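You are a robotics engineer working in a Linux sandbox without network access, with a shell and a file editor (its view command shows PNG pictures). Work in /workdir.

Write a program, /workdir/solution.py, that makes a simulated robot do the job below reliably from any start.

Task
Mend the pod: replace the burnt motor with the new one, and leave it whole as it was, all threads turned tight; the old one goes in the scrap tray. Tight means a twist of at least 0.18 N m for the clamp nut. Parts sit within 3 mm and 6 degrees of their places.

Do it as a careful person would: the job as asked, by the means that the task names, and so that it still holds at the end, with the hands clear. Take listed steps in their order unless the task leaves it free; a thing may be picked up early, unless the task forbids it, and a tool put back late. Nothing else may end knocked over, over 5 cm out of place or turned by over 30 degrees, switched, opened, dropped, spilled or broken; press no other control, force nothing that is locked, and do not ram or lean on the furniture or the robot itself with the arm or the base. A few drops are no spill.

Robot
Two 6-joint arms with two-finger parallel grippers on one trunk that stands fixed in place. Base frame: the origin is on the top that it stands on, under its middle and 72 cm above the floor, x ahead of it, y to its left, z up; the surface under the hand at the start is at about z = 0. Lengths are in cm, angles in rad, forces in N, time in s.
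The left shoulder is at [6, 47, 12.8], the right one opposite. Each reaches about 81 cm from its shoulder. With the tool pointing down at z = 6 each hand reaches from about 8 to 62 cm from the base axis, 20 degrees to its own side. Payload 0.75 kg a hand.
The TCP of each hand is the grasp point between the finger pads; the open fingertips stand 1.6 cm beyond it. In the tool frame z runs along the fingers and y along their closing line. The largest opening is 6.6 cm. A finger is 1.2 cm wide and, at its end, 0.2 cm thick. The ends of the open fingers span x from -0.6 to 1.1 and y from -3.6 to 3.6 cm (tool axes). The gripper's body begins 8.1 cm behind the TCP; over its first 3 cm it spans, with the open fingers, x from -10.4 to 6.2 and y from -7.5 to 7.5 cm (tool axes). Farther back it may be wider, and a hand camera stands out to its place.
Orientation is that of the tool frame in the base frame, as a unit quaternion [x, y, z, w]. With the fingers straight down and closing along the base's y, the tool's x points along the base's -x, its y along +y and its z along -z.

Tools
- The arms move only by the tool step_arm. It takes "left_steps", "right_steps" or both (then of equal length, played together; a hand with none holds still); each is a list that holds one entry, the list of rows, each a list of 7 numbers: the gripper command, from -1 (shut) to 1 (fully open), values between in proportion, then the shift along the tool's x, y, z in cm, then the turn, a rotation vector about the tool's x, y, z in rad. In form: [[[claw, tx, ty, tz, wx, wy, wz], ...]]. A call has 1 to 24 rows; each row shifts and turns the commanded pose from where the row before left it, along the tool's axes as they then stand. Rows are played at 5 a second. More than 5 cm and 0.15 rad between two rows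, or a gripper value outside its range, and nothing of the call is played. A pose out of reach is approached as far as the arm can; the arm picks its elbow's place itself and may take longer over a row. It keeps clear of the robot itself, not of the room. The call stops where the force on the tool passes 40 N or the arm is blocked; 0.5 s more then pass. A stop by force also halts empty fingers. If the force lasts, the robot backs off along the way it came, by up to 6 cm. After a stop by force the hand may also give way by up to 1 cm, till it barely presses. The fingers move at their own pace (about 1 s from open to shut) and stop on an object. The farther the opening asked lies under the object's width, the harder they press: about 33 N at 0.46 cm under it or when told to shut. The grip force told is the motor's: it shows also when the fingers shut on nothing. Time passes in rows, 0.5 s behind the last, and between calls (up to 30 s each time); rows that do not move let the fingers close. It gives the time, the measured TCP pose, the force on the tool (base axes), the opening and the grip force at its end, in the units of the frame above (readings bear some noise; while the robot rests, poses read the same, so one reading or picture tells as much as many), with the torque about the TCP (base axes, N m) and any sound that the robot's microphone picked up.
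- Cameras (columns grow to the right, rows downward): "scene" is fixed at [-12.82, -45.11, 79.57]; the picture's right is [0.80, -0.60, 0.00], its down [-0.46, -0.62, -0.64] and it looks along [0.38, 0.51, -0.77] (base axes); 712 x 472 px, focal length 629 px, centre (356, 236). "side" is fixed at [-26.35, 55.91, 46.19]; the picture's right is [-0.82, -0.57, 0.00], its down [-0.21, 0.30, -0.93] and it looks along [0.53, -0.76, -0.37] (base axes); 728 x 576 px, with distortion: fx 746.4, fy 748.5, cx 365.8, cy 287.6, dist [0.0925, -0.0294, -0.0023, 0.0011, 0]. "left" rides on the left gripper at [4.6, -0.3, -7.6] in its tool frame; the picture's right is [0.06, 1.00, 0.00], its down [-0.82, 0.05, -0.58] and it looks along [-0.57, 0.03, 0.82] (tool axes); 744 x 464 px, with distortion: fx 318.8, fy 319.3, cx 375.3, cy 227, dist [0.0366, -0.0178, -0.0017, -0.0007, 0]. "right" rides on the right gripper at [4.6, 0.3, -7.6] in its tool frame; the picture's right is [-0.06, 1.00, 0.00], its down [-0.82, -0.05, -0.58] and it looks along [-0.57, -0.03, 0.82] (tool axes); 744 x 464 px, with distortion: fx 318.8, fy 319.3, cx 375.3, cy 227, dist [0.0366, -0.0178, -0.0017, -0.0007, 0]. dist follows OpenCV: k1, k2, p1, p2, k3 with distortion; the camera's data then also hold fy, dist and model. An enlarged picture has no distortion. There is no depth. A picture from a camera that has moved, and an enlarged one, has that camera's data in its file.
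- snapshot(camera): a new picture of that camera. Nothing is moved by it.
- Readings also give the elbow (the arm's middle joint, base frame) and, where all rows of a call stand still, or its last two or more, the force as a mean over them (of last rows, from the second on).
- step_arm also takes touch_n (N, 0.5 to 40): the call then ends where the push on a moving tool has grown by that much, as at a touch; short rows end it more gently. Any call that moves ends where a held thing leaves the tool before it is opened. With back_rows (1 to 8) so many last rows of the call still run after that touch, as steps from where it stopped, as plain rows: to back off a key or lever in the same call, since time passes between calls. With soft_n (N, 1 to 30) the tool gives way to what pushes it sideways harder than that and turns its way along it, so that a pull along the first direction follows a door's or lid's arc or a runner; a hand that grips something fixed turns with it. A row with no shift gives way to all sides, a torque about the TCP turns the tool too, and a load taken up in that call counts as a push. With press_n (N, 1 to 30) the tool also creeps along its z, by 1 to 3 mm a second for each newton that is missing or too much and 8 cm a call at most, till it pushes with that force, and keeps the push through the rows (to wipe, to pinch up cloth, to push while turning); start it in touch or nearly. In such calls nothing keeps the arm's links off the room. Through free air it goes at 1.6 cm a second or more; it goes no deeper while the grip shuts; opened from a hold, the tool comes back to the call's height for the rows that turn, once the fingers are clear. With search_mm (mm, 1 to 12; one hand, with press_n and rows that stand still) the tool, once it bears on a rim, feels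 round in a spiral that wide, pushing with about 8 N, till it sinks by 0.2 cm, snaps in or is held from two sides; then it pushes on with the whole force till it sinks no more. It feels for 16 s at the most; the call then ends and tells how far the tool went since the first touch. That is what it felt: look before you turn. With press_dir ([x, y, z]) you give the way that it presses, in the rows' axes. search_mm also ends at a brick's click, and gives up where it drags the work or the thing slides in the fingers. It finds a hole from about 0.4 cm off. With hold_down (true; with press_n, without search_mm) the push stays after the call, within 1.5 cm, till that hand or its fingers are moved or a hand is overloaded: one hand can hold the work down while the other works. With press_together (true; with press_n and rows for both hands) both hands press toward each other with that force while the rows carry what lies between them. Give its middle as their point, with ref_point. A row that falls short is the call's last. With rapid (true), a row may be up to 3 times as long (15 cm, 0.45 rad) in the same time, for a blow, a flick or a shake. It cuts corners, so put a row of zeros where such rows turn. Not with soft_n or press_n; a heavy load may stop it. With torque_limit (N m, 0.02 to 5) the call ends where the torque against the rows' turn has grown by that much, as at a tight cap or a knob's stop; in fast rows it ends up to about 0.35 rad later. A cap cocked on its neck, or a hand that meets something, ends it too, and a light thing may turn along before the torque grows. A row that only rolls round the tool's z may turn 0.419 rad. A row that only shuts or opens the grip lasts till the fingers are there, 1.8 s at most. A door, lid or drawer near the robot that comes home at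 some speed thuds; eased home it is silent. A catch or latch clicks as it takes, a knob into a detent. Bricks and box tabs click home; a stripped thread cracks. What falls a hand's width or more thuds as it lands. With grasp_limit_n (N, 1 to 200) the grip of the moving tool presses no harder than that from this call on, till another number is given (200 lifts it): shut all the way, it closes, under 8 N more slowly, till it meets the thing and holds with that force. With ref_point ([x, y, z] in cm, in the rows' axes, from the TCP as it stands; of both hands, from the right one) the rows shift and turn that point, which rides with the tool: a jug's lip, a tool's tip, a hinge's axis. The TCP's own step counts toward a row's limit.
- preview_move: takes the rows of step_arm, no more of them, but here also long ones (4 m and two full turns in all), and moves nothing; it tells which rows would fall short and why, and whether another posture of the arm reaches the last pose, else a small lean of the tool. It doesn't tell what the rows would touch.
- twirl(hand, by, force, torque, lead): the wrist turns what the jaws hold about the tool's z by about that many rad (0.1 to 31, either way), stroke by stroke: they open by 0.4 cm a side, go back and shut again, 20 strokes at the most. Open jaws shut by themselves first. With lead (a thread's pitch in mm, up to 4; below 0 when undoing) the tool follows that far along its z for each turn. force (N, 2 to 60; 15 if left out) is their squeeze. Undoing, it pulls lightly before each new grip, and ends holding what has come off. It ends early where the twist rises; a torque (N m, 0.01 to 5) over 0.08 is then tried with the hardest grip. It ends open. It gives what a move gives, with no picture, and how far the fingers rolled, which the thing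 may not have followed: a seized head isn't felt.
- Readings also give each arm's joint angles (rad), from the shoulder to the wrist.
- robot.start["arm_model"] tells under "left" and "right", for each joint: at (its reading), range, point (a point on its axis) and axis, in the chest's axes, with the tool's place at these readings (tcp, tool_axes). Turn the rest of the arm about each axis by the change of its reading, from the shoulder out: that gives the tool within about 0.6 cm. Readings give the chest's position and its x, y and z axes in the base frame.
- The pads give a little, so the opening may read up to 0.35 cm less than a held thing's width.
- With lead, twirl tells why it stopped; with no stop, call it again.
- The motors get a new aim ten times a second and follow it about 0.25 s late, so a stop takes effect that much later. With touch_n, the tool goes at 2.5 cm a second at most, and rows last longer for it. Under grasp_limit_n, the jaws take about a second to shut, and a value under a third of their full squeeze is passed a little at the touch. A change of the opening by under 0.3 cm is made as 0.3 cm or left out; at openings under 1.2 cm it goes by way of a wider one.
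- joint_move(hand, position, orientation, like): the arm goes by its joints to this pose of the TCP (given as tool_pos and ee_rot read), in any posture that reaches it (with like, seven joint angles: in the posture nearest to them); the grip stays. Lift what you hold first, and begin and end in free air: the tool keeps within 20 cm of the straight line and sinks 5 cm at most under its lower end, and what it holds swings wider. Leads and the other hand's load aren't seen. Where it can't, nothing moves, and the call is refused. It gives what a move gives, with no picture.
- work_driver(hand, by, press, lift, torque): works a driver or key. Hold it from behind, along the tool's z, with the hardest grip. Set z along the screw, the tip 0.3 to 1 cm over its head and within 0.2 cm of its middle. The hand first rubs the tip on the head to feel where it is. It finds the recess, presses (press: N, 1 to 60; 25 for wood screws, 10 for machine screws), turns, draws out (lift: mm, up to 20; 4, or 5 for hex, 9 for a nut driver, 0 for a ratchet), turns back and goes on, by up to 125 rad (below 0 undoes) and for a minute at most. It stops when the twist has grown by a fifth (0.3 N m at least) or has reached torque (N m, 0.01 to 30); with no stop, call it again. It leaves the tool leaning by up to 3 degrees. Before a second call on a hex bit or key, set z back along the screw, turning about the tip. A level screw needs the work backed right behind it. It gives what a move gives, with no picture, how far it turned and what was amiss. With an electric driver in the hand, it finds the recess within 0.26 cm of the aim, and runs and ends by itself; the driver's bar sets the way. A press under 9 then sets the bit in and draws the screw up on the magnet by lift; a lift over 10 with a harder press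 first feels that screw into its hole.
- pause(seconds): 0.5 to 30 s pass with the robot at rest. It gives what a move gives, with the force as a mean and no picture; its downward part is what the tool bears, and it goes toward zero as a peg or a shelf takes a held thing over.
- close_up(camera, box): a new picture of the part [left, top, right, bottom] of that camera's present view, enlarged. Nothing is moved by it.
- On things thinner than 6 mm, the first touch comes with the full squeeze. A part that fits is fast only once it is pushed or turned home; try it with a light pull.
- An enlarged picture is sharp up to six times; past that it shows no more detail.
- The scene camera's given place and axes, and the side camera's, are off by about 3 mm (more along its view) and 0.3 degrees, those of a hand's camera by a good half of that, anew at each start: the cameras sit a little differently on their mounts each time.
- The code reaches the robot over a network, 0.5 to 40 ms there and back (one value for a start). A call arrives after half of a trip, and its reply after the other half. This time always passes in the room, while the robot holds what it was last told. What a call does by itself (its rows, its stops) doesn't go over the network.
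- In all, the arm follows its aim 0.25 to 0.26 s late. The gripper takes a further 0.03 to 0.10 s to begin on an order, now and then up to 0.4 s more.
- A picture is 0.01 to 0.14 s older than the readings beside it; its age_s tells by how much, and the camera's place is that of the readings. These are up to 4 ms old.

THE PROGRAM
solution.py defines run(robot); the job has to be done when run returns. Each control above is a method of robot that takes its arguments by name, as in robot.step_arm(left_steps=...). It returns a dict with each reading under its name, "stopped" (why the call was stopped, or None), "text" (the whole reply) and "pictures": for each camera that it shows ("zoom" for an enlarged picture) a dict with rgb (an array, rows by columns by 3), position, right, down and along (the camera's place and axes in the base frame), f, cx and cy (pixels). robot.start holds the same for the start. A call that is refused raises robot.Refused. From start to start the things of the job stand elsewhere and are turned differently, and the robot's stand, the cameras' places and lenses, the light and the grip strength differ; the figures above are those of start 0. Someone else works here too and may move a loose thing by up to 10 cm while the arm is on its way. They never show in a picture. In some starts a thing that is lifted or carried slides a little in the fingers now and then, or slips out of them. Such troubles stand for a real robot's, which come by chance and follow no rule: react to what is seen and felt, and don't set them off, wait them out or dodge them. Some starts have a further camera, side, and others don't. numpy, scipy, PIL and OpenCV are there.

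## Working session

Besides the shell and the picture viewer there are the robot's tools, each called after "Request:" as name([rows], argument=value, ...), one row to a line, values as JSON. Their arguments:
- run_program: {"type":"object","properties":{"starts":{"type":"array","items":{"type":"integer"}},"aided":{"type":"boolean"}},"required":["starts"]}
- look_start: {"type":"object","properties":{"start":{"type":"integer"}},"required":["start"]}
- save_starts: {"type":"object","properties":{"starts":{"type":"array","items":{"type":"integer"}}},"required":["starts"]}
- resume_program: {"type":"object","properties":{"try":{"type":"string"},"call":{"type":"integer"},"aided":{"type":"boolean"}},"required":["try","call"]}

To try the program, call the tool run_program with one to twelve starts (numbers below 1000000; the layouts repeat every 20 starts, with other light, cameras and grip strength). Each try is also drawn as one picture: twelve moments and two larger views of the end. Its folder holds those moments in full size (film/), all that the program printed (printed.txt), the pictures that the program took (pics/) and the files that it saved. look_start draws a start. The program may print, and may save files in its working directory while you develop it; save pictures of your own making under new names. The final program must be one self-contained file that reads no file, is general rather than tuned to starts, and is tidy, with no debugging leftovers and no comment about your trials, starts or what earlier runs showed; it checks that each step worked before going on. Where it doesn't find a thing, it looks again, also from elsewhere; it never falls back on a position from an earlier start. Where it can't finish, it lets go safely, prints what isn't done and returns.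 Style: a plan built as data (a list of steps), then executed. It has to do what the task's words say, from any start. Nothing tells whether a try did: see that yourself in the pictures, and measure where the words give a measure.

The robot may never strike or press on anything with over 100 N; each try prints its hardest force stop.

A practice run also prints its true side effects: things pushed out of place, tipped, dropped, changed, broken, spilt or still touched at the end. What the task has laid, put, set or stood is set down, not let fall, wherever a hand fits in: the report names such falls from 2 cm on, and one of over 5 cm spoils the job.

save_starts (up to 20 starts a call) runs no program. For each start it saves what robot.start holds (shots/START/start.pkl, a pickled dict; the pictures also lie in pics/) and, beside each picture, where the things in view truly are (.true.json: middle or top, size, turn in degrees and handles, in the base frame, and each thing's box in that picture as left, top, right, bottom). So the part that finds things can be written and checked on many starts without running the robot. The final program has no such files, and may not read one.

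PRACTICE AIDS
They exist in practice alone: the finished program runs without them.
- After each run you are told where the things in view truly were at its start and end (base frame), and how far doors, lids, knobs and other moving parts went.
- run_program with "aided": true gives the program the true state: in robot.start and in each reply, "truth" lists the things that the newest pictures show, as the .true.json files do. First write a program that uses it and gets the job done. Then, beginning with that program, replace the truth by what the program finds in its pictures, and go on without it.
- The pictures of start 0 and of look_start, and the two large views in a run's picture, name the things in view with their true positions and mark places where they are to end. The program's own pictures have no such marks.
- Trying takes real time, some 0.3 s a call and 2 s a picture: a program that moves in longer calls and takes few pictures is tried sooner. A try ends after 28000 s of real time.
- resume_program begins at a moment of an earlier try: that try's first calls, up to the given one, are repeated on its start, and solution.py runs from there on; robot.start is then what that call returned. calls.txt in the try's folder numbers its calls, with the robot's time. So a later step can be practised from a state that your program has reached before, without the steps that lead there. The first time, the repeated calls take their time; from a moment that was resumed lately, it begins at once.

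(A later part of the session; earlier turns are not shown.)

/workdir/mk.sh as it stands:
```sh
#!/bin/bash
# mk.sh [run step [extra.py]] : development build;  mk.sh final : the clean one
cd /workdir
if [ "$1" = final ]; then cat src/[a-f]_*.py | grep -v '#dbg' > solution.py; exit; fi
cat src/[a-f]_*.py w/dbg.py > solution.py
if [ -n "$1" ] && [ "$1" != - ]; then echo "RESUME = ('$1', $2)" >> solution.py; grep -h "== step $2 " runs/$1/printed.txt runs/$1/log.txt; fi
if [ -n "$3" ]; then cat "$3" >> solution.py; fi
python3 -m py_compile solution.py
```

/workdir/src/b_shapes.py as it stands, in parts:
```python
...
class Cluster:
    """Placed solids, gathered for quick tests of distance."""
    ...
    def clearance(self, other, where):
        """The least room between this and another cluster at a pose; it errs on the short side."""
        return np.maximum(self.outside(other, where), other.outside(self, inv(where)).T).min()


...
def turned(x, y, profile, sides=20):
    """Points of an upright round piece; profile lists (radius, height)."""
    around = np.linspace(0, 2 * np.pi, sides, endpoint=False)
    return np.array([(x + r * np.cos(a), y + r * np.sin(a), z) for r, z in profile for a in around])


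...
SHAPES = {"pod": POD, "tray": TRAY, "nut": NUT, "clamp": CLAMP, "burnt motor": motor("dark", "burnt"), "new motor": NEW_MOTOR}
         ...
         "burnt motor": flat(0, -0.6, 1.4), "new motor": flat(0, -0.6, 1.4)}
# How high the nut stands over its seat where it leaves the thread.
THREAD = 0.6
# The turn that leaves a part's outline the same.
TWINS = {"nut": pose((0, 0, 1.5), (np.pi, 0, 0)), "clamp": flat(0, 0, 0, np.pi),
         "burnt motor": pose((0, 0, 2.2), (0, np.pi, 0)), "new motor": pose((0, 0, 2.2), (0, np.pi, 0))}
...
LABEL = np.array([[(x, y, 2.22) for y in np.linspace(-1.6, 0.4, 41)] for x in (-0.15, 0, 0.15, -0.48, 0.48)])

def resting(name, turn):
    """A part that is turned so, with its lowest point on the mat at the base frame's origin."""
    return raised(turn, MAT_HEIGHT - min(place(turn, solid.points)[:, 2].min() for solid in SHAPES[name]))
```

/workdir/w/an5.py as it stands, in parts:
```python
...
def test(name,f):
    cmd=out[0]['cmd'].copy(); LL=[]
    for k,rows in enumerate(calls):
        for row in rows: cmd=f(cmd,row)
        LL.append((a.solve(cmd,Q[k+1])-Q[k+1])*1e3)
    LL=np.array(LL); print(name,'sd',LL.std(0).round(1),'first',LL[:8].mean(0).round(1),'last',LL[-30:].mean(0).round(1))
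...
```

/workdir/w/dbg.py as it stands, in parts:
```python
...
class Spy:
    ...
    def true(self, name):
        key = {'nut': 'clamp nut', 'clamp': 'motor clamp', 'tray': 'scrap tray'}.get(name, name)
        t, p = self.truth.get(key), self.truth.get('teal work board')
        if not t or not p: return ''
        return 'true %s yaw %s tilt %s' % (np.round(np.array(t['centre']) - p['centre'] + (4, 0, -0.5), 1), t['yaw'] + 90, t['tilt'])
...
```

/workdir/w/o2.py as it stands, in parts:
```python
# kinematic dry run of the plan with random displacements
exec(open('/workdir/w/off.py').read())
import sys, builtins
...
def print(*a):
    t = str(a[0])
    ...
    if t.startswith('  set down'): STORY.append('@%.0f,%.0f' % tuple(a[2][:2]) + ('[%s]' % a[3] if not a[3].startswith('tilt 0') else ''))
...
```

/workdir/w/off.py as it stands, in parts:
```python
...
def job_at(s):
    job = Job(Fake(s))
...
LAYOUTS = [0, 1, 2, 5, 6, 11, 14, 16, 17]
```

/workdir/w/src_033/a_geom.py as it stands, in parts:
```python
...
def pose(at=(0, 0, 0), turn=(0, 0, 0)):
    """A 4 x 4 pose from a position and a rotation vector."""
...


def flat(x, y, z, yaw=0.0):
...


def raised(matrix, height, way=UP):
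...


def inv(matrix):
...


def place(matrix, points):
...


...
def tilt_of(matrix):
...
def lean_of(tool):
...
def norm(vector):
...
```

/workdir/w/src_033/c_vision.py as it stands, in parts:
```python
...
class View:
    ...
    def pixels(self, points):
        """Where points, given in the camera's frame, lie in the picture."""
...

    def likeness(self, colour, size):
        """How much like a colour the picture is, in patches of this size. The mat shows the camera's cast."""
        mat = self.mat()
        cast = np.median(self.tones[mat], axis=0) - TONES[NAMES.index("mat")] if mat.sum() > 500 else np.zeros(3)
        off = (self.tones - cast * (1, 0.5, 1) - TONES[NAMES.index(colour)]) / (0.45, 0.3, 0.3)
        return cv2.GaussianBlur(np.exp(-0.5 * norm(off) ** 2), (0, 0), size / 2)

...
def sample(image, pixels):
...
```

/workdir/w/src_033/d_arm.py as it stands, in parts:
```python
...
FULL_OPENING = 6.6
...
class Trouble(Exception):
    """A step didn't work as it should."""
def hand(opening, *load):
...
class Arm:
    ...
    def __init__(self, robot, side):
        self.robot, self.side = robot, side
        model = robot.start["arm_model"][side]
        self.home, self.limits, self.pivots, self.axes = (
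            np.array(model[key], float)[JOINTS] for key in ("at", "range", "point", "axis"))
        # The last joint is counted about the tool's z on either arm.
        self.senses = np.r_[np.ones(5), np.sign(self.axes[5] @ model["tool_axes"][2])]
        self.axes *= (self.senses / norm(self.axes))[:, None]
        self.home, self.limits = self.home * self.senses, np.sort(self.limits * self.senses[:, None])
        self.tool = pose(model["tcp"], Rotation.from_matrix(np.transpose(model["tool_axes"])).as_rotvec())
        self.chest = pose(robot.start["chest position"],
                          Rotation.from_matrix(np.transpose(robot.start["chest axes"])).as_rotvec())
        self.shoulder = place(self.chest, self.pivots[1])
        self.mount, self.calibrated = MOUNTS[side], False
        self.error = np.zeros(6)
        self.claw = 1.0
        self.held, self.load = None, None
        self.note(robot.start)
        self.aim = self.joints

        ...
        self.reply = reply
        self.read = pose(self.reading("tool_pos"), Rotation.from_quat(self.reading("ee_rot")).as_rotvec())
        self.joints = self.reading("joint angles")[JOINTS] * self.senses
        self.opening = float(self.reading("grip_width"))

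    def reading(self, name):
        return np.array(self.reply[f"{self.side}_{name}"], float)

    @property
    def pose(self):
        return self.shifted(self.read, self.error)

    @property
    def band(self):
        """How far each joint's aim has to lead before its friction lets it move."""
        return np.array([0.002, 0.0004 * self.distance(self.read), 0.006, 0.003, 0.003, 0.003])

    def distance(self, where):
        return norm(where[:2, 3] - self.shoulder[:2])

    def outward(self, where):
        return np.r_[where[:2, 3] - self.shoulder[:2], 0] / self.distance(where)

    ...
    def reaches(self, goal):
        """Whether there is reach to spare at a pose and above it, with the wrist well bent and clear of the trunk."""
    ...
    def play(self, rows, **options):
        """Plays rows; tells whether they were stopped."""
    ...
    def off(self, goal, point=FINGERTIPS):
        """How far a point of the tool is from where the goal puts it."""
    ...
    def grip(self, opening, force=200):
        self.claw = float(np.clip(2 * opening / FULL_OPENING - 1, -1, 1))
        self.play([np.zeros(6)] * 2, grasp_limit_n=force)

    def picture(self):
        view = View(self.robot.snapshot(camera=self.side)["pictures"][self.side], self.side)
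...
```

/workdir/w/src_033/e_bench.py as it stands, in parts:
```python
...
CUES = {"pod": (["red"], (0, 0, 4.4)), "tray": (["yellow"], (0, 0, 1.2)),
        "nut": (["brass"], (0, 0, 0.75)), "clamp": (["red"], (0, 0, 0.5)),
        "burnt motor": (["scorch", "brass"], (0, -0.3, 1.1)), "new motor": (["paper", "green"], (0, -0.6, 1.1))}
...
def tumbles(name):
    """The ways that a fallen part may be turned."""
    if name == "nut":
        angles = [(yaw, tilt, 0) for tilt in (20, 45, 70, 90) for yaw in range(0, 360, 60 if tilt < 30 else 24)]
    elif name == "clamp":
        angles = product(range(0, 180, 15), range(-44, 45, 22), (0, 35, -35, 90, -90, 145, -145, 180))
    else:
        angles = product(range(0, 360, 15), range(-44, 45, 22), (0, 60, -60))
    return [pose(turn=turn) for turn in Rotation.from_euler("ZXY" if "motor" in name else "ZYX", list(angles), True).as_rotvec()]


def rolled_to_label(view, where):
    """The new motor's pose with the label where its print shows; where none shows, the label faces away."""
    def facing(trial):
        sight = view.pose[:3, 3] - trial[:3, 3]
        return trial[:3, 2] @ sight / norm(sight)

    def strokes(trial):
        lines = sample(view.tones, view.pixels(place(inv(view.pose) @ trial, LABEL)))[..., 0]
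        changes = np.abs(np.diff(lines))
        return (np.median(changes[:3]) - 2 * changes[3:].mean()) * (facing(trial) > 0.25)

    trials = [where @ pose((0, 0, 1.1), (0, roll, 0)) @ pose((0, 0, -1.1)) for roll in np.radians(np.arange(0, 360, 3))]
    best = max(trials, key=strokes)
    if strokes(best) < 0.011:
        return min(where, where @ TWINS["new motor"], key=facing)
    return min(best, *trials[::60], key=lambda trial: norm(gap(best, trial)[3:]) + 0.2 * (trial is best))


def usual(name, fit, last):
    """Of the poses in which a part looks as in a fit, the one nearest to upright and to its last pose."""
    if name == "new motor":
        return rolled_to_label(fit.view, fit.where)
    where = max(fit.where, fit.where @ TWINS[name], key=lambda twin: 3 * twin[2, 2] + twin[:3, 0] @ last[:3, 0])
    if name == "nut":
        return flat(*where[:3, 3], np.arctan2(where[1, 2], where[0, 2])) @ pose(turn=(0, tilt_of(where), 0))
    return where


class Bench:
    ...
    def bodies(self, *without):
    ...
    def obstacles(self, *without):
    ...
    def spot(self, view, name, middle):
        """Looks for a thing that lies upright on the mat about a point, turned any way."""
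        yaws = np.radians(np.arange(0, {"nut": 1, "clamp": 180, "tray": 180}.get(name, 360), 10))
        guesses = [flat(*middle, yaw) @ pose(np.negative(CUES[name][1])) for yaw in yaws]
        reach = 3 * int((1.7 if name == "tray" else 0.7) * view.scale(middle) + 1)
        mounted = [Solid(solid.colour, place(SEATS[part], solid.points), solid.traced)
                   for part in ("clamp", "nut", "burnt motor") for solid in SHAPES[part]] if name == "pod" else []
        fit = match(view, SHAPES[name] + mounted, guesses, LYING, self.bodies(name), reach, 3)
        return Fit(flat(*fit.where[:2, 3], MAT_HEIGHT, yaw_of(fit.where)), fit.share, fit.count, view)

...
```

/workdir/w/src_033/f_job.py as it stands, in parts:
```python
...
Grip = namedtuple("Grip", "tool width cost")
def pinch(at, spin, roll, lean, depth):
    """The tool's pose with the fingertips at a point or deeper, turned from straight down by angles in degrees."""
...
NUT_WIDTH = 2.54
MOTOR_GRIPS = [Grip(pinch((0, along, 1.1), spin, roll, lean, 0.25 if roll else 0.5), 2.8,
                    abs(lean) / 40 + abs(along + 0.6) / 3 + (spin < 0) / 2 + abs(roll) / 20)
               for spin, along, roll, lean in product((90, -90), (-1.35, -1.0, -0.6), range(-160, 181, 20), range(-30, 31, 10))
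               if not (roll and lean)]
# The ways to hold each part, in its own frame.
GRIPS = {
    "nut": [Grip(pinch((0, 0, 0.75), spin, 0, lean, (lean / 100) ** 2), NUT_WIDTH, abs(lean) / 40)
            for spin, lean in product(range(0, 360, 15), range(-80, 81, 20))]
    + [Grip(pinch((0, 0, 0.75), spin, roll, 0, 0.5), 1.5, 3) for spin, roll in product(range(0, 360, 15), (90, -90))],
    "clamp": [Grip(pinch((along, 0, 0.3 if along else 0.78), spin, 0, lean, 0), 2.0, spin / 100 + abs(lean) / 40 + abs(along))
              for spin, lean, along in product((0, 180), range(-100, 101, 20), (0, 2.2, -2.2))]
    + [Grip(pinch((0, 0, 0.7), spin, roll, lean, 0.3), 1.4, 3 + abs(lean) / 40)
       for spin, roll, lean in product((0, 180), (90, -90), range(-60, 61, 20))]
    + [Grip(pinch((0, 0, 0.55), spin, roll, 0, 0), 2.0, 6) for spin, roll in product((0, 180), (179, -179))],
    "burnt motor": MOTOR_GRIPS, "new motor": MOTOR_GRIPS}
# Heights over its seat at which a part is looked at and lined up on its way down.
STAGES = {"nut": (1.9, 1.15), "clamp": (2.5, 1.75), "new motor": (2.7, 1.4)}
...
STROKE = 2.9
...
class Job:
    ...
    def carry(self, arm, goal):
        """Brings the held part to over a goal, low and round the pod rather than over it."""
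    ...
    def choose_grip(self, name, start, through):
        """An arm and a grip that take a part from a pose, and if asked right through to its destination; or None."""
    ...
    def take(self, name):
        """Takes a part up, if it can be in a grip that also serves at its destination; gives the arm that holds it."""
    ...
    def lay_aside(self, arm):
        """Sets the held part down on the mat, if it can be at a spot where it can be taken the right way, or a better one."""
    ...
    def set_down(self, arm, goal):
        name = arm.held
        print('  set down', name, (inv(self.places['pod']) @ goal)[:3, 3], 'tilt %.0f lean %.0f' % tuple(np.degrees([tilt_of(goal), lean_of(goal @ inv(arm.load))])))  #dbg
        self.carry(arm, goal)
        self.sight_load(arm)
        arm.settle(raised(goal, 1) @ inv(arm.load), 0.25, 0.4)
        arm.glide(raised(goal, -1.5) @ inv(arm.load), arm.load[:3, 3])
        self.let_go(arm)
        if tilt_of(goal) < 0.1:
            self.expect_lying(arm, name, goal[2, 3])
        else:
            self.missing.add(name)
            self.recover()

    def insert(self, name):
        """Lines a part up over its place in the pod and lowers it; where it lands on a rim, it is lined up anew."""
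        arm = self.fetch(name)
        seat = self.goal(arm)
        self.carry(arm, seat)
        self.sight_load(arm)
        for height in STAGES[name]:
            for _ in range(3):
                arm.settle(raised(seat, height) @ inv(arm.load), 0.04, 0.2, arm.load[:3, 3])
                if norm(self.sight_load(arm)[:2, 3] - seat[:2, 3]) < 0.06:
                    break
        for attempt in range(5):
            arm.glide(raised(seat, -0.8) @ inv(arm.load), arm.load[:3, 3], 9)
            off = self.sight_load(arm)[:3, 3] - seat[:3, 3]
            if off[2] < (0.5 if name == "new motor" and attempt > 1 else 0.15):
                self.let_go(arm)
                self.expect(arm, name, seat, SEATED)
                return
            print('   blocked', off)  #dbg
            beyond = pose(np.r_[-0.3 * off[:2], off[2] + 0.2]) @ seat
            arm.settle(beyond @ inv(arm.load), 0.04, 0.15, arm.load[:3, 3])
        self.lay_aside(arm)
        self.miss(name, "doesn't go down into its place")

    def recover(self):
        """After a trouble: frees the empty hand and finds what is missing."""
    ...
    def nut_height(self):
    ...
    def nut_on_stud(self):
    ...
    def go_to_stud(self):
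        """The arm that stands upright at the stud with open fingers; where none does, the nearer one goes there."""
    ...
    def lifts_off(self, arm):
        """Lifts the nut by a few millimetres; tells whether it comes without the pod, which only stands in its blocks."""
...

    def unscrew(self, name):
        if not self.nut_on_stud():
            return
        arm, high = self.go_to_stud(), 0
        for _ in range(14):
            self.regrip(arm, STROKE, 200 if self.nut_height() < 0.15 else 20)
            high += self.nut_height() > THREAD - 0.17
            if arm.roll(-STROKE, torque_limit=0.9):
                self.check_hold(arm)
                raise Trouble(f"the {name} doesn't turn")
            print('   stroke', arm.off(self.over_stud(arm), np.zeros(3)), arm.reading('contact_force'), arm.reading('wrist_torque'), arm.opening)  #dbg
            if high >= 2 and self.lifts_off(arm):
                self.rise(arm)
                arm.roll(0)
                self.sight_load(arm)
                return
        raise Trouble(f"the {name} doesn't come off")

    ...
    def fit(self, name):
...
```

```bash
cd /workdir && cat > w/ed.py <<'E'
import glob
def edit(prefix,old,new):
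    p=glob.glob('/workdir/src/%s_*.py'%prefix)[0]; s=open(p).read()
    assert s.count(old)==1,(s.count(old),old)
    open(p,'w').write(s.replace(old,new))
E
python3 - <<'E'
exec(open('/workdir/w/ed.py').read())
edit('b','''# How high the nut stands over its seat where it leaves the thread.
THREAD = 0.6
# The turn that leaves a part's outline the same.''','''# How high the nut stands over its seat where it leaves the thread, and how far it rises in a turn.
THREAD, PITCH = 0.6, 0.1
# The turn that leaves a part's outline much the same.''')
edit('b','''

def resting(''','''# Circles on the nut's underside: the inner ones lie on its collar, the outer ones about the collar's edge.
RINGS = np.array([turned(0, 0, [(radius, 0)], 48) for radius in np.linspace(0.56, 1.0, 12)])


def resting(''')
edit('c','''    def likeness(self''','''    def facing(self, where):
        """How squarely a pose's z points at the camera."""
        sight = self.pose[:3, 3] - where[:3, 3]
        return where[:3, 2] @ sight / norm(sight)

    def brightness(self, where, lines):
        return sample(self.tones, self.pixels(place(inv(self.pose) @ where, lines)))[..., 0]

    def likeness(self''')
edit('e','''    def facing(trial):
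        sight = view.pose[:3, 3] - trial[:3, 3]
        return trial[:3, 2] @ sight / norm(sight)

    def strokes(trial):
        lines = sample(view.tones, view.pixels(place(inv(view.pose) @ trial, LABEL)))[..., 0]
        changes = np.abs(np.diff(lines))
        return (np.median(changes[:3]) - 2 * changes[3:].mean()) * (facing(trial) > 0.25)
''','''    def strokes(trial):
        changes = np.abs(np.diff(view.brightness(trial, LABEL)))
        return (np.median(changes[:3]) - 2 * changes[3:].mean()) * (view.facing(trial) > 0.25)
''')
edit('e','key=facing)','key=view.facing)')
edit('e','''def usual(name, fit, last):
    """Of the poses in which a part looks as in a fit, the one nearest to upright and to its last pose."""
    if name == "new motor":
        return rolled_to_label(fit.view, fit.where)
    where = max(fit.where, fit.where @ TWINS[name], key=lambda twin: 3 * twin[2, 2] + twin[:3, 0] @ last[:3, 0])
    if name == "nut":
        return flat(*where[:3, 3], np.arctan2(where[1, 2], where[0, 2])) @ pose(turn=(0, tilt_of(where), 0))
    return where
''','''def turned_to_collar(view, where, last):
    """The nut's pose with the collar where its edge shows; seen from the side, the nut is taken to point as it last did."""
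    toward, away = sorted((where, where @ TWINS["nut"]), key=view.facing)
    changes = np.abs(np.diff(cv2.blur(view.brightness(toward, RINGS), (3, 1)), axis=0))
    print('     collar %.4f facing %.2f' % (np.median(changes[6:].max(0) - changes[:4].max(0)), view.facing(away)))  #dbg
    if view.facing(away) > 0.65:
        where = toward if np.median(changes[6:].max(0) - changes[:4].max(0)) > 0.007 else away
    elif where[:3, 2] @ last[:3, 2] < -0.5:
        where = where @ TWINS["nut"]
    return flat(*where[:3, 3], np.arctan2(where[1, 2], where[0, 2])) @ pose(turn=(0, tilt_of(where), 0))


def usual(name, fit, last):
    """Of the poses in which a part looks as in a fit, the one that its marks show, or the nearest to upright and to its last."""
    if name == "new motor":
        return rolled_to_label(fit.view, fit.where)
    if name == "nut":
        return turned_to_collar(fit.view, fit.where, last)
    return max(fit.where, fit.where @ TWINS[name], key=lambda twin: 3 * twin[2, 2] + twin[:3, 0] @ last[:3, 0])
''')
edit('e','''for tilt in (20, 45, 70, 90) for yaw in range(0, 360, 60 if tilt < 30 else 24)]''','''for tilt in range(0, 181, 22) for yaw in range(0, 360, 24 if 30 < tilt < 150 else 60)]''')
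edit('e','''        guesses = [flat(*middle, yaw) @ pose(np.negative(CUES[name][1])) for yaw in yaws]
''','''        guesses = [flat(*middle, yaw) @ pose(np.negative(CUES[name][1])) for yaw in yaws]
        guesses += [guesses[0] @ TWINS["nut"]] * (name == "nut")
''')
edit('f','''MOTOR_GRIPS = [Grip(pinch((0, along, 1.1), spin, roll, lean, 0.25 if roll else 0.5), 2.8,
                    abs(lean) / 40 + abs(along + 0.6) / 3 + (spin < 0) / 2 + abs(roll) / 20)
               for spin, along, roll, lean in product((90, -90), (-1.35, -1.0, -0.6), range(-160, 181, 20), range(-30, 31, 10))
               if not (roll and lean)]
''','''# A motor is held by its sides, or where they lie against something, by its ends above the shaft.
MOTOR_GRIPS = [Grip(pinch((0, along, 1.1), spin, roll, lean, 0.25 if roll else 0.5), 2.2 if abs(roll) == 90 else 2.8,
                    abs(lean) / 40 + abs(along + 0.6) / 3 + 2 * (abs(along + 0.6) > 1) + (spin < 0) / 2 + abs(roll) / 20)
               for spin, along, roll, lean in product((90, -90), (-2.1, -1.35, -1.0, -0.6, 0.6),
                                                      (-90, 90, *range(-160, 181, 20)), range(-30, 31, 10))
               if not (roll and lean)]
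MOTOR_GRIPS += [Grip(pinch((0, -0.8, 1.1), spin, 0, lean, -0.55 - 0.3 * abs(np.sin(np.radians(lean)))), 4.0, 7 + abs(lean) / 40)
                for spin, lean in product((0, 180), range(-160, 181, 20))]
''')
edit('f','''    "nut": [Grip(pinch((0, 0, 0.75), spin, 0, lean, (lean / 100) ** 2), NUT_WIDTH, abs(lean) / 40)
            for spin, lean in product(range(0, 360, 15), range(-80, 81, 20))]
''','''    "nut": [Grip(pinch((0, 0, 0.75), spin, 0, lean, (min(abs(lean), 180 - abs(lean)) / 100) ** 2), NUT_WIDTH, abs(lean) / 40)
            for spin, lean in product(range(0, 360, 15), range(-160, 181, 20))]
''')
edit('f','''    + [Grip(pinch((0, 0, 0.55), spin, roll, 0, 0), 2.0, 6)''','''    + [Grip(pinch((0, 0, 0.78), spin, 0, 0, 0), 2.58, 5) for spin in (90, -90)]
    + [Grip(pinch((0, 0, 0.55), spin, roll, 0, 0), 2.0, 6)''')
edit('f','''        name = arm.held
        self.carry(arm, goal)''','''        name = arm.held
        self.carry(arm, goal)''')
edit('f','''        if tilt_of(goal) < 0.1:
            self.expect_lying''','''        if tilt_of(goal) < 0.1 and (name != "nut" or lean_of(inv(arm.load)) < 0.6):
            self.expect_lying''')
edit('f','''            if off[2] < (0.5 if name''','''            if name == "nut" and off[2] < -0.3:
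                arm.load = arm.load @ TWINS[name]
                raise Trouble("the nut meets no thread, so it is upside down")
            if off[2] < (0.5 if name''')
edit('f','''    def unscrew(self, name):
        if not self.nut_on_stud():
            return
        arm, high = self.go_to_stud(), 0
''','''    def unscrew(self, name):
        """Counts the turns as well as watching the nut rise, so as not to let go of it once it is off the thread."""
        if not self.nut_on_stud():
            return
        arm, height = self.go_to_stud(), 0
''')
edit('f','''            high += self.nut_height() > THREAD - 0.17
''','''            height = np.clip(height, self.nut_height() - 0.08, self.nut_height() + 0.15) + PITCH * STROKE / np.pi
''')
edit('f','if high >= 2 and self.lifts_off(arm)','if height > THREAD and self.lifts_off(arm)')
E
cat w/off.py; tail -5 w/o2.py
```

```text
# offline harness: a Job without a robot
import glob, pickle, json, os, time
for _f in sorted(glob.glob('/workdir/src/[a-f]_*.py')):
    exec(compile(open(_f).read(), _f, 'exec'))
np.set_printoptions(precision=2, suppress=True, linewidth=200)
class Fake:
    def __init__(self, s): self.start = pickle.load(open('/workdir/shots/%d/start.pkl' % s, 'rb'))
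def job_at(s):
    job = Job(Fake(s))
    tr = {t['name']: t for t in json.load(open('/workdir/shots/%d/pics/000_scene.true.json' % s))['things'] if 'centre' in t}
    pod = flat(*tr['motor clamp']['centre'][:2], 2)
    job.places.update({'pod': pod, 'tray': pod @ flat(-.5, 19.5, 0), 'new motor': pod @ flat(-3.8, -18.5, 0, np.pi / 2)})
    for p in ('nut', 'clamp', 'burnt motor'): job.places[p] = job.bench.seat(p)
    job.bench.board = (pod[:2, 3] + [(-12.5, -31), (20.5, -31), (20.5, 31), (-12.5, 31)]).astype(np.float32)
    return job
LAYOUTS = [0, 1, 2, 5, 6, 11, 14, 16, 17]
        ok = ok and job.attempt(name, step, name)
    builtins.print(s, seed, 'OK' if ok else 'FAIL', job.places['pod'][:2, 3], ' '.join(STORY)[:600], 'top %.1f' % max(Arm.trace), '%.0fs' % (time.time() - t0), flush=True)
if __name__ == '__main__':
  for seed in range(int(sys.argv[1]), int(sys.argv[2])):
    for s in LAYOUTS: dry(s, seed)Traceback (most recent call last):
  File "<stdin>", line 89, in <module>
  File "<string>", line 4, in edit
AssertionError: (0, '        name = arm.held\n        self.carry(arm, goal)')
```

```bash
cd /workdir && python3 - <<'E'
exec(open('/workdir/w/ed.py').read())
edit('f','''        if tilt_of(goal) < 0.1:
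            self.expect_lying''','''        if tilt_of(goal) < 0.1 and (name != "nut" or lean_of(inv(arm.load)) < 0.6):
            self.expect_lying''')
edit('f','''            if off[2] < (0.5 if name''','''            if name == "nut" and off[2] < -0.3:
                arm.load = arm.load @ TWINS[name]
                raise Trouble("the nut meets no thread, so it is upside down")
            if off[2] < (0.5 if name''')
edit('f','''    def unscrew(self, name):
        if not self.nut_on_stud():
            return
        arm, high = self.go_to_stud(), 0
''','''    def unscrew(self, name):
        """Counts the turns as well as watching the nut rise, so as not to let go of it once it is off the thread."""
        if not self.nut_on_stud():
            return
        arm, height = self.go_to_stud(), self.nut_height()
''')
edit('f','''            high += self.nut_height() > THREAD - 0.17
''','''            height = np.clip(height, self.nut_height() - 0.08, self.nut_height() + 0.15) + PITCH * STROKE / np.pi
''')
edit('f','if high >= 2 and self.lifts_off(arm)','if height > THREAD and self.lifts_off(arm)')
E
cat > w/o3.py <<'E'
# how many resting poses next to other things have no grip
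import sys
src=open('/workdir/w/o2.py').read().replace("if __name__ == '__main__':","if False:")
if len(sys.argv)>2: src=src.replace("exec(open('/workdir/w/off.py').read())","exec(open('/workdir/w/off.py').read().replace('/workdir/src/','/workdir/%s/'))"%sys.argv[2])
sys.argv=sys.argv[:2]; exec(src)
rng=np.random.default_rng(1); N=int(sys.argv[1])
for name in ('burnt motor','clamp','nut'):
    bad=[]; t0=time.time(); used={}
    for k in range(N):
        job=job_at(LAYOUTS[k%9]); pod=job.places['pod']
        for p in ('nut','clamp','burnt motor'): job.places.pop(p)
        shape=Cluster([(SHAPES[name],np.eye(4))]); things=Cluster(job.bench.bodies(name)[1:])
        if name=='burnt motor': turn=pose(turn=(0,rng.choice([0,np.pi,np.pi/2,-np.pi/2]),0))
        elif name=='clamp': turn=pose(turn=(rng.choice([0,0,np.pi,np.pi/2,-np.pi/2]),0,0))
        else: turn=pose(turn=(0,rng.choice([0,np.pi,np.pi/2]),0))
        while True:
            yaw=rng.uniform(0,6.28) if rng.random()<0.6 else rng.integers(4)*np.pi/2+rng.normal()*0.05
            w=flat(*(pod[:2,3]+(rng.uniform(-9,14),rng.uniform(-12,20))),0,yaw)@resting(name,turn)
            rel=(inv(job.places['tray'])@w)[:2,3]
            if 0<things.clearance(shape,w)<0.25 and min(map(job.bench.inset,place(w,shape.points)))>0: break
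        job.places[name]=w
        c=job.choose_grip(name,w,True) or job.choose_grip(name,w,False)
        if not c: bad.append('(%.1f,%.1f y%.0f t%.0f L%d)'%(*(w[:2,3]-pod[:2,3]),np.degrees(np.arctan2(w[1,1],w[0,1])),np.degrees(tilt_of(w)),LAYOUTS[k%9]))
        else: used[c[1].width]=used.get(c[1].width,0)+1
    builtins.print(name,len(bad),'of',N,used,'%.1fs each'%((time.time()-t0)/N),' '.join(bad),flush=True)
E
(OMP_NUM_THREADS=1 python3 w/o3.py 90 w/src_033 > w/o3a.txt 2>&1 &) ; OMP_NUM_THREADS=1 timeout 560 python3 w/o3.py 90; echo OLD; cat w/o3a.txt
```

```text
burnt motor 3 of 90 {2.8: 55, 4.0: 18, 2.2: 14} 0.1s each (-8.4,3.8 y-160 t180 L2) (-7.5,5.6 y-10 t90 L0) (-7.6,17.7 y-68 t180 L0)
clamp 29 of 90 {2.0: 34, 1.4: 27} 0.0s each (-6.4,-0.3 y178 t90 L0) (1.4,11.6 y-86 t90 L1) (-7.2,-2.8 y-36 t90 L2) (8.1,6.5 y35 t90 L11) (5.2,-2.9 y174 t90 L14) (-0.7,9.5 y89 t90 L17) (-6.0,19.0 y0 t90 L0) (-5.8,12.0 y-87 t180 L5) (8.3,0.4 y-44 t180 L11) (5.5,13.7 y10 t90 L14) (-6.1,2.7 y18 t90 L1) (9.1,0.1 y-178 t180 L11) (-7.3,13.7 y-110 t90 L14) (8.6,-1.0 y-89 t180 L16) (-5.8,2.8 y-165 t90 L0) (-6.4,9.7 y-179 t90 L0) (-3.0,12.1 y-92 t180 L2) (5.5,9.4 y93 t180 L11) (7.4,9.2 y-58 t180 L6) (3.7,9.0 y-78 t90 L0) (7.1,7.0 y-90 t90 L2) (9.4,3.0 y179 t90 L6) (9.7,2.3 y-40 t0 L16) (-6.7,2.8 y-163 t90 L1) (-1.4,11.2 y113 t90 L14) (9.3,7.2 y-145 t90 L0) (7.7,0.9 y150 t90 L2) (4.0,9.4 y56 t90 L14) (4.2,-6.4 y-36 t90 L17)
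nut 6 of 90 {2.54: 72, 1.5: 12} 0.1s each (6.5,0.1 y88 t0 L6) (-2.2,12.7 y26 t90 L14) (6.3,-0.2 y11 t180 L14) (6.9,-0.9 y-66 t90 L2) (4.4,7.9 y3 t0 L11) (9.3,3.2 y-145 t0 L17)
OLD
burnt motor 21 of 90 {2.8: 69} 0.1s each (-6.8,7.2 y-140 t90 L2) (11.0,2.7 y43 t0 L16) (6.5,13.4 y-96 t180 L5) (1.7,11.7 y-2 t180 L1) (-8.4,3.8 y-160 t180 L2) (-6.0,18.1 y84 t90 L14) (7.4,18.8 y-64 t180 L16) (6.2,9.2 y1 t180 L5) (0.8,8.8 y-140 t90 L11) (5.4,14.5 y-78 t90 L14) (6.7,12.5 y-82 t0 L16) (-5.6,7.9 y88 t180 L17) (-7.5,5.6 y-10 t90 L0) (7.6,18.5 y-76 t90 L1) (-8.2,-3.3 y153 t0 L2) (7.8,2.7 y-90 t90 L5) (0.7,11.1 y-169 t0 L1) (-7.5,-6.5 y143 t90 L14) (6.4,8.4 y5 t180 L16) (-7.6,17.7 y-68 t180 L0) (9.7,0.8 y-45 t90 L1)
clamp 29 of 90 {2.0: 34, 1.4: 27} 0.0s each (-6.4,-0.3 y178 t90 L0) (1.4,11.6 y-86 t90 L1) (-7.2,-2.8 y-36 t90 L2) (8.1,6.5 y35 t90 L11) (5.2,-2.9 y174 t90 L14) (-0.7,9.5 y89 t90 L17) (-6.0,19.0 y0 t90 L0) (-5.8,12.0 y-87 t180 L5) (8.3,0.4 y-44 t180 L11) (5.5,13.7 y10 t90 L14) (-6.1,2.7 y18 t90 L1) (9.1,0.1 y-178 t180 L11) (-7.3,13.7 y-110 t90 L14) (8.6,-1.0 y-89 t180 L16) (-5.8,2.8 y-165 t90 L0) (-6.4,9.7 y-179 t90 L0) (-3.0,12.1 y-92 t180 L2) (5.5,9.4 y93 t180 L11) (7.4,9.2 y-58 t180 L6) (3.7,9.0 y-78 t90 L0) (7.1,7.0 y-90 t90 L2) (9.4,3.0 y179 t90 L6) (9.7,2.3 y-40 t0 L16) (-6.7,2.8 y-163 t90 L1) (-1.4,11.2 y113 t90 L14) (9.3,7.2 y-145 t90 L0) (7.7,0.9 y150 t90 L2) (4.0,9.4 y56 t90 L14) (4.2,-6.4 y-36 t90 L17)
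nut 34 of 90 {2.54: 42, 1.5: 14} 0.0s each (9.2,6.1 y-155 t180 L0) (2.3,9.6 y90 t180 L1) (7.0,7.8 y-86 t180 L2) (-7.8,18.6 y141 t90 L5) (6.3,17.6 y88 t180 L11) (2.8,-9.5 y87 t180 L17) (0.8,9.2 y132 t90 L1) (6.5,0.1 y88 t180 L5) (1.7,9.4 y90 t180 L17) (-6.3,1.8 y177 t180 L2) (5.3,-6.4 y-1 t180 L6) (8.3,7.9 y-93 t180 L0) (6.3,-0.2 y11 t180 L1) (4.2,8.3 y27 t180 L5) (8.4,8.1 y-1 t180 L16) (-7.2,17.1 y-2 t180 L2) (-5.3,11.8 y6 t180 L14) (5.8,-5.9 y-2 t180 L16) (4.4,7.9 y3 t0 L17) (2.3,9.5 y139 t180 L1) (-1.1,9.4 y4 t180 L2) (-6.1,-5.5 y97 t180 L11) (-7.2,19.1 y-90 t180 L14) (-5.2,6.9 y-4 t180 L16) (-6.3,-2.3 y-88 t180 L0) (-6.4,-0.1 y39 t180 L1) (6.1,-5.7 y-174 t180 L11) (6.3,14.0 y-67 t180 L16) (-5.1,6.9 y-105 t180 L2) (1.2,-9.4 y13 t180 L6) (5.4,7.9 y-169 t180 L14) (5.1,-6.6 y-89 t180 L17) (8.2,0.2 y-178 t180 L1) (-6.8,15.1 y-54 t90 L11)
```

```bash
cd /workdir && python3 - <<'E'
exec(open('/workdir/w/ed.py').read())
edit('f','''    + [Grip(pinch((0, 0, 0.7), spin, roll, lean, 0.3), 1.4, 3 + abs(lean) / 40)
       for spin, roll, lean in product((0, 180), (90, -90), range(-60, 61, 20))]
    + [Grip(pinch((0, 0, 0.78), spin, 0, 0, 0), 2.58, 5) for spin in (90, -90)]
    + [Grip(pinch((0, 0, 0.55), spin, roll, 0, 0), 2.0, 6) for spin, roll in product((0, 180), (179, -179))],
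''','''    + [Grip(pinch((along, 0, 0.3 if along else 0.7), spin, roll, lean, 0.1 if along else 0.3), 0.6 if along else 1.4,
            3 + abs(lean) / 40 + abs(along))
       for spin, roll, lean, along in product((0, 180), (90, -90), range(-60, 61, 20), (0, 2.9, -2.9))]
    + [Grip(pinch((along, 0, 0.55), spin, roll, 0, 0), 2.0, 6 + abs(along))
       for spin, roll, along in product((0, 180), (179, -179), (0, 2.9, -2.9))],
''')
E
OMP_NUM_THREADS=1 timeout 560 python3 w/o3.py 90 | cut -c1-900; grep -n "opening < 1.0" src/*.py
```

```text
burnt motor 3 of 90 {2.8: 55, 4.0: 18, 2.2: 14} 0.1s each (-8.4,3.8 y-160 t180 L2) (-7.5,5.6 y-10 t90 L0) (-7.6,17.7 y-68 t180 L0)
clamp 8 of 90 {0.6: 19, 2.0: 39, 1.4: 24} 0.1s each (1.4,11.6 y-86 t90 L1) (-7.2,-2.8 y-36 t90 L2) (-6.0,19.0 y0 t90 L0) (8.3,0.4 y-44 t180 L11) (-5.8,2.8 y-165 t90 L0) (-6.4,9.7 y-179 t90 L0) (-3.0,12.1 y-92 t180 L2) (9.7,2.3 y-40 t0 L16)
nut 6 of 90 {2.54: 72, 1.5: 12} 0.1s each (6.5,0.1 y88 t0 L6) (-2.2,12.7 y26 t90 L14) (6.3,-0.2 y11 t180 L14) (6.9,-0.9 y-66 t90 L2) (4.4,7.9 y3 t0 L11) (9.3,3.2 y-145 t0 L17)
src/d_arm.py:150:            if self.held and self.opening < 1.0:
src/f_job.py:433:            if arm.held and arm.opening < 1.0:
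```

```bash
cd /workdir && grep -h -B3 -A1 " w0\.[0-9]* " runs/034_start317/calls.log | head -8 | cut -c1-200; python3 - <<'E'
exec(open('/workdir/w/ed.py').read())
edit('d','''        self.claw = 1.0
''','''        self.claw, self.grasp = 1.0, FULL_OPENING
''')
edit('d','''            if self.held and self.opening < 1.0:''','''            if self.emptied:''')
edit('d','''    @property
    def band(self):''','''    @property
    def emptied(self):
        """Whether what the fingers held has left them."""
        return self.held and self.opening < min(1.0, self.grasp / 2)

    @property
    def band(self):''')
edit('d','''        self.play([np.zeros(6)] * 2, grasp_limit_n=force)
''','''        self.play([np.zeros(6)] * 2, grasp_limit_n=force)
        self.grasp = self.opening
''')
edit('f','''            if arm.held and arm.opening < 1.0:''','''            if arm.emptied:''')
E
cat > w/nutflip.py <<'E'

# ---- test harness: the nut is first turned upside down (every other start: unnoticed); odd grips are tried first
_collar, _screw, _fit, _scrap, _state = turned_to_collar, Job.screw_on, Job.fit, Job.scrap, {}
def _only(self, name, test):
    keep = GRIPS[name]
    GRIPS[name] = [g for g in keep if test(g)]
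    try: arm = self.take(name)
    finally: GRIPS[name] = keep
    print('ODD GRIP', name, arm.opening, self.robot.true(name))
    return arm
def _screw2(self, name):
    global turned_to_collar
    if name not in _state:
        _state[name] = 1
        def inverse(view, where, last):
            w = _collar(view, where, last @ TWINS['nut']) @ TWINS['nut']
            return flat(*w[:3, 3], np.arctan2(w[1, 2], w[0, 2])) @ pose(turn=(0, tilt_of(w), 0))
        turned_to_collar = inverse
        try:
            self.places[name] = self.places[name] @ TWINS[name]
            self.missing.add(name); self.recover()
            for _ in range(5):
                if tilt_of(self.places[name]) < 0.3: break
                self.lay_aside(self.take(name))
        finally: turned_to_collar = _collar
        print('FLIPPED', name, self.robot.true(name), 'believed tilt %.0f' % np.degrees(tilt_of(self.places[name])))
        if int(abs(self.robot.start['pictures']['scene']['position'][0]) * 100) % 2:
            self.missing.add(name); self.recover()
            print('SEEN tilt %.0f' % np.degrees(tilt_of(self.places[name])))
    _screw(self, name)
def _fit2(self, name):
    if name not in _state:
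        _state[name] = 1
        if name == 'new motor':
            self.lay_aside(_only(self, name, lambda g: g.width == 4.0))
        else:
            keep = GRIPS[name]
            GRIPS[name] = [Grip(pinch((a, 0, 0.3), 0, 0, l, 0), 2.0, 0) for a in (2.2, -2.2) for l in (40, -40)]
            GRIPS[name] = [Grip(pinch((0, 0, 0.78), 0, 0, 0, 0), 2.0, 0)]
            try: arm = self.take(name)
            finally: GRIPS[name] = keep
            tool, best = inv(arm.load), None
            for s in (1, -1):
                rest = resting(name, pose(turn=(s * 0.75, 0, 0)))
                for yaw in np.arange(0, 6.28, 0.3):
                    spot = flat(*self.places[name][:2, 3], 0, yaw) @ rest
                    if arm.reaches(spot @ tool) and self.bench.obstacles(name).clearance(hand(2.4), raised(spot @ tool, 1.0)) > 0.0: best = spot
            if best is None: self.lay_aside(arm)
            else: self.set_down(arm, best)
            print('CLAMP', self.robot.true(name), 'believed tilt %.0f' % np.degrees(tilt_of(self.places[name])))
            if tilt_of(self.places[name]) > 0.5:
                self.lay_aside(_only(self, name, lambda g: abs(g.tool[0, 3]) > 1.5 and (g.width == 0.6 or g.cost > 8)))
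    _fit(self, name)
def _scrap2(self, name):
    if name not in _state:
        _state[name] = 1
        self.lay_aside(self.take(name))
        _only(self, name, lambda g: g.width == 4.0)
    _scrap(self, name)
PLAN = [(t, {_fit: _fit2, _screw: _screw2, _scrap: _scrap2}.get(s, s), *r) for t, s, *r in PLAN]
E
./mk.sh - 0 w/nutflip.py; OMP_NUM_THREADS=1 timeout 500 python3 w/o2.py 0 1 | cut -c1-250
```

```text
485 step_arm {'right_steps': '5 rows g-1.00 sum [ 0.15 -0.05 -0.58  0.   -0.    0.01]'}
      t582.2 p[36.28, -15.59, 5.0] F[-1.1, -0.3, -3.9] T[0.06, -0.08, -0.06] w2.47 g32.8 q[0.7, 0.243, 0.0, 1.923, 0.349, 0.714, 2.178] stop=None []
486 step_arm {'right_steps': '10 rows g-1.00 sum [ 7.62  6.63  4.48  0.02 -0.03  0.  ]'}
      t584.4 p[39.79, -12.3, 5.27] F[-0.6, -0.3, -0.8] T[0.06, -0.13, -0.04] w0.0 g25.9 q[0.705, 0.374, 0.0, 1.707, 0.323, 0.798, 2.227] stop=stopped in row 6 (right hand): the held thing left the too
487 step_arm {'right_steps': '2 rows g-0.73 sum [0. 0. 0. 0. 0. 0.]', 'grasp_limit_n': 200}
      t585.5 p[39.78, -12.31, 5.27] F[-0.8, -1.2, -0.3] T[0.05, -0.11, -0.03] w0.99 g0.1 q[0.705, 0.374, 0.0, 1.707, 0.323, 0.799, 2.227] stop=None []
488 step_arm {'right_steps': '3 rows g-0.73 sum [ 0.56  0.2  -0.96 -0.01  0.01 -0.01]'}
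      t586.7 p[39.81, -12.34, 5.28] F[2.4, 1.9, -1.0] T[0.0, 0.04, -0.02] w0.99 g0.0 q[0.705, 0.374, 0.0, 1.707, 0.319, 0.799, 2.229] stop=None []
0 0 OK [23.7 -6. ] @10,-6 r:cla @5,-13 r:bur(20/20) @-0,20 r:new(10/10) r:cla r:nut top 11.0 2s
1 0 OK [33.7 -6. ] @7,-12 r:cla @8,-18 ~13,-3 r:bur(30/30) ~-10,-1 @-0,20 r:new(10/10) r:cla ~11,-6 r:nut top 11.0 2s
2 0 OK [23.7 -1. ] @8,-8 r:cla @6,-14 l:bur @-0,20 r:new(10/10) r:cla r:nut top 11.0 2s
5 0 OK [28.7  4. ] @11,12 ~12,0 l:cla @11,17 l:bur ~-9,-5 @-0,20 r:new(20/20) l:cla l:nut ~13,0 top 12.4 2s
6 0 OK [28.7  9. ] @13,10 ~12,-3 l:cla @11,14 l:bur(10/10) @-0,20 r:new(30/30) l:cla l:nut ~13,-3 top 12.3 2s
11 0 OK [28.7 -1. ] @7,-12 r:cla @8,-18 ~13,-3 l:bur ~-9,-5 @-0,20 r:new(10/10) r:cla ~11,-6 r:nut(20/20) top 11.0 2s
14 0 OK [23.7  4. ] @12,10 ~12,-3 l:cla @12,16 l:bur @-0,20 r:new(20/20) l:cla l:nut ~13,-3 top 12.3 2s
16 0 OK [28.7 -6. ] @9,-8 r:cla @7,-14 r:bur(30/30) @-0,20 r:new(10/10) r:cla r:nut top 11.0 2s
17 0 OK [33.7 -1. ] @3,-13 ~11,-6 r:cla @8,-19 ~10,-8 l:bur ~-9,-1 @-0,20 r:new(20/20) r:cla ~10,-8 r:nut(20/20) ~12,-3 top 11.0 2s
```

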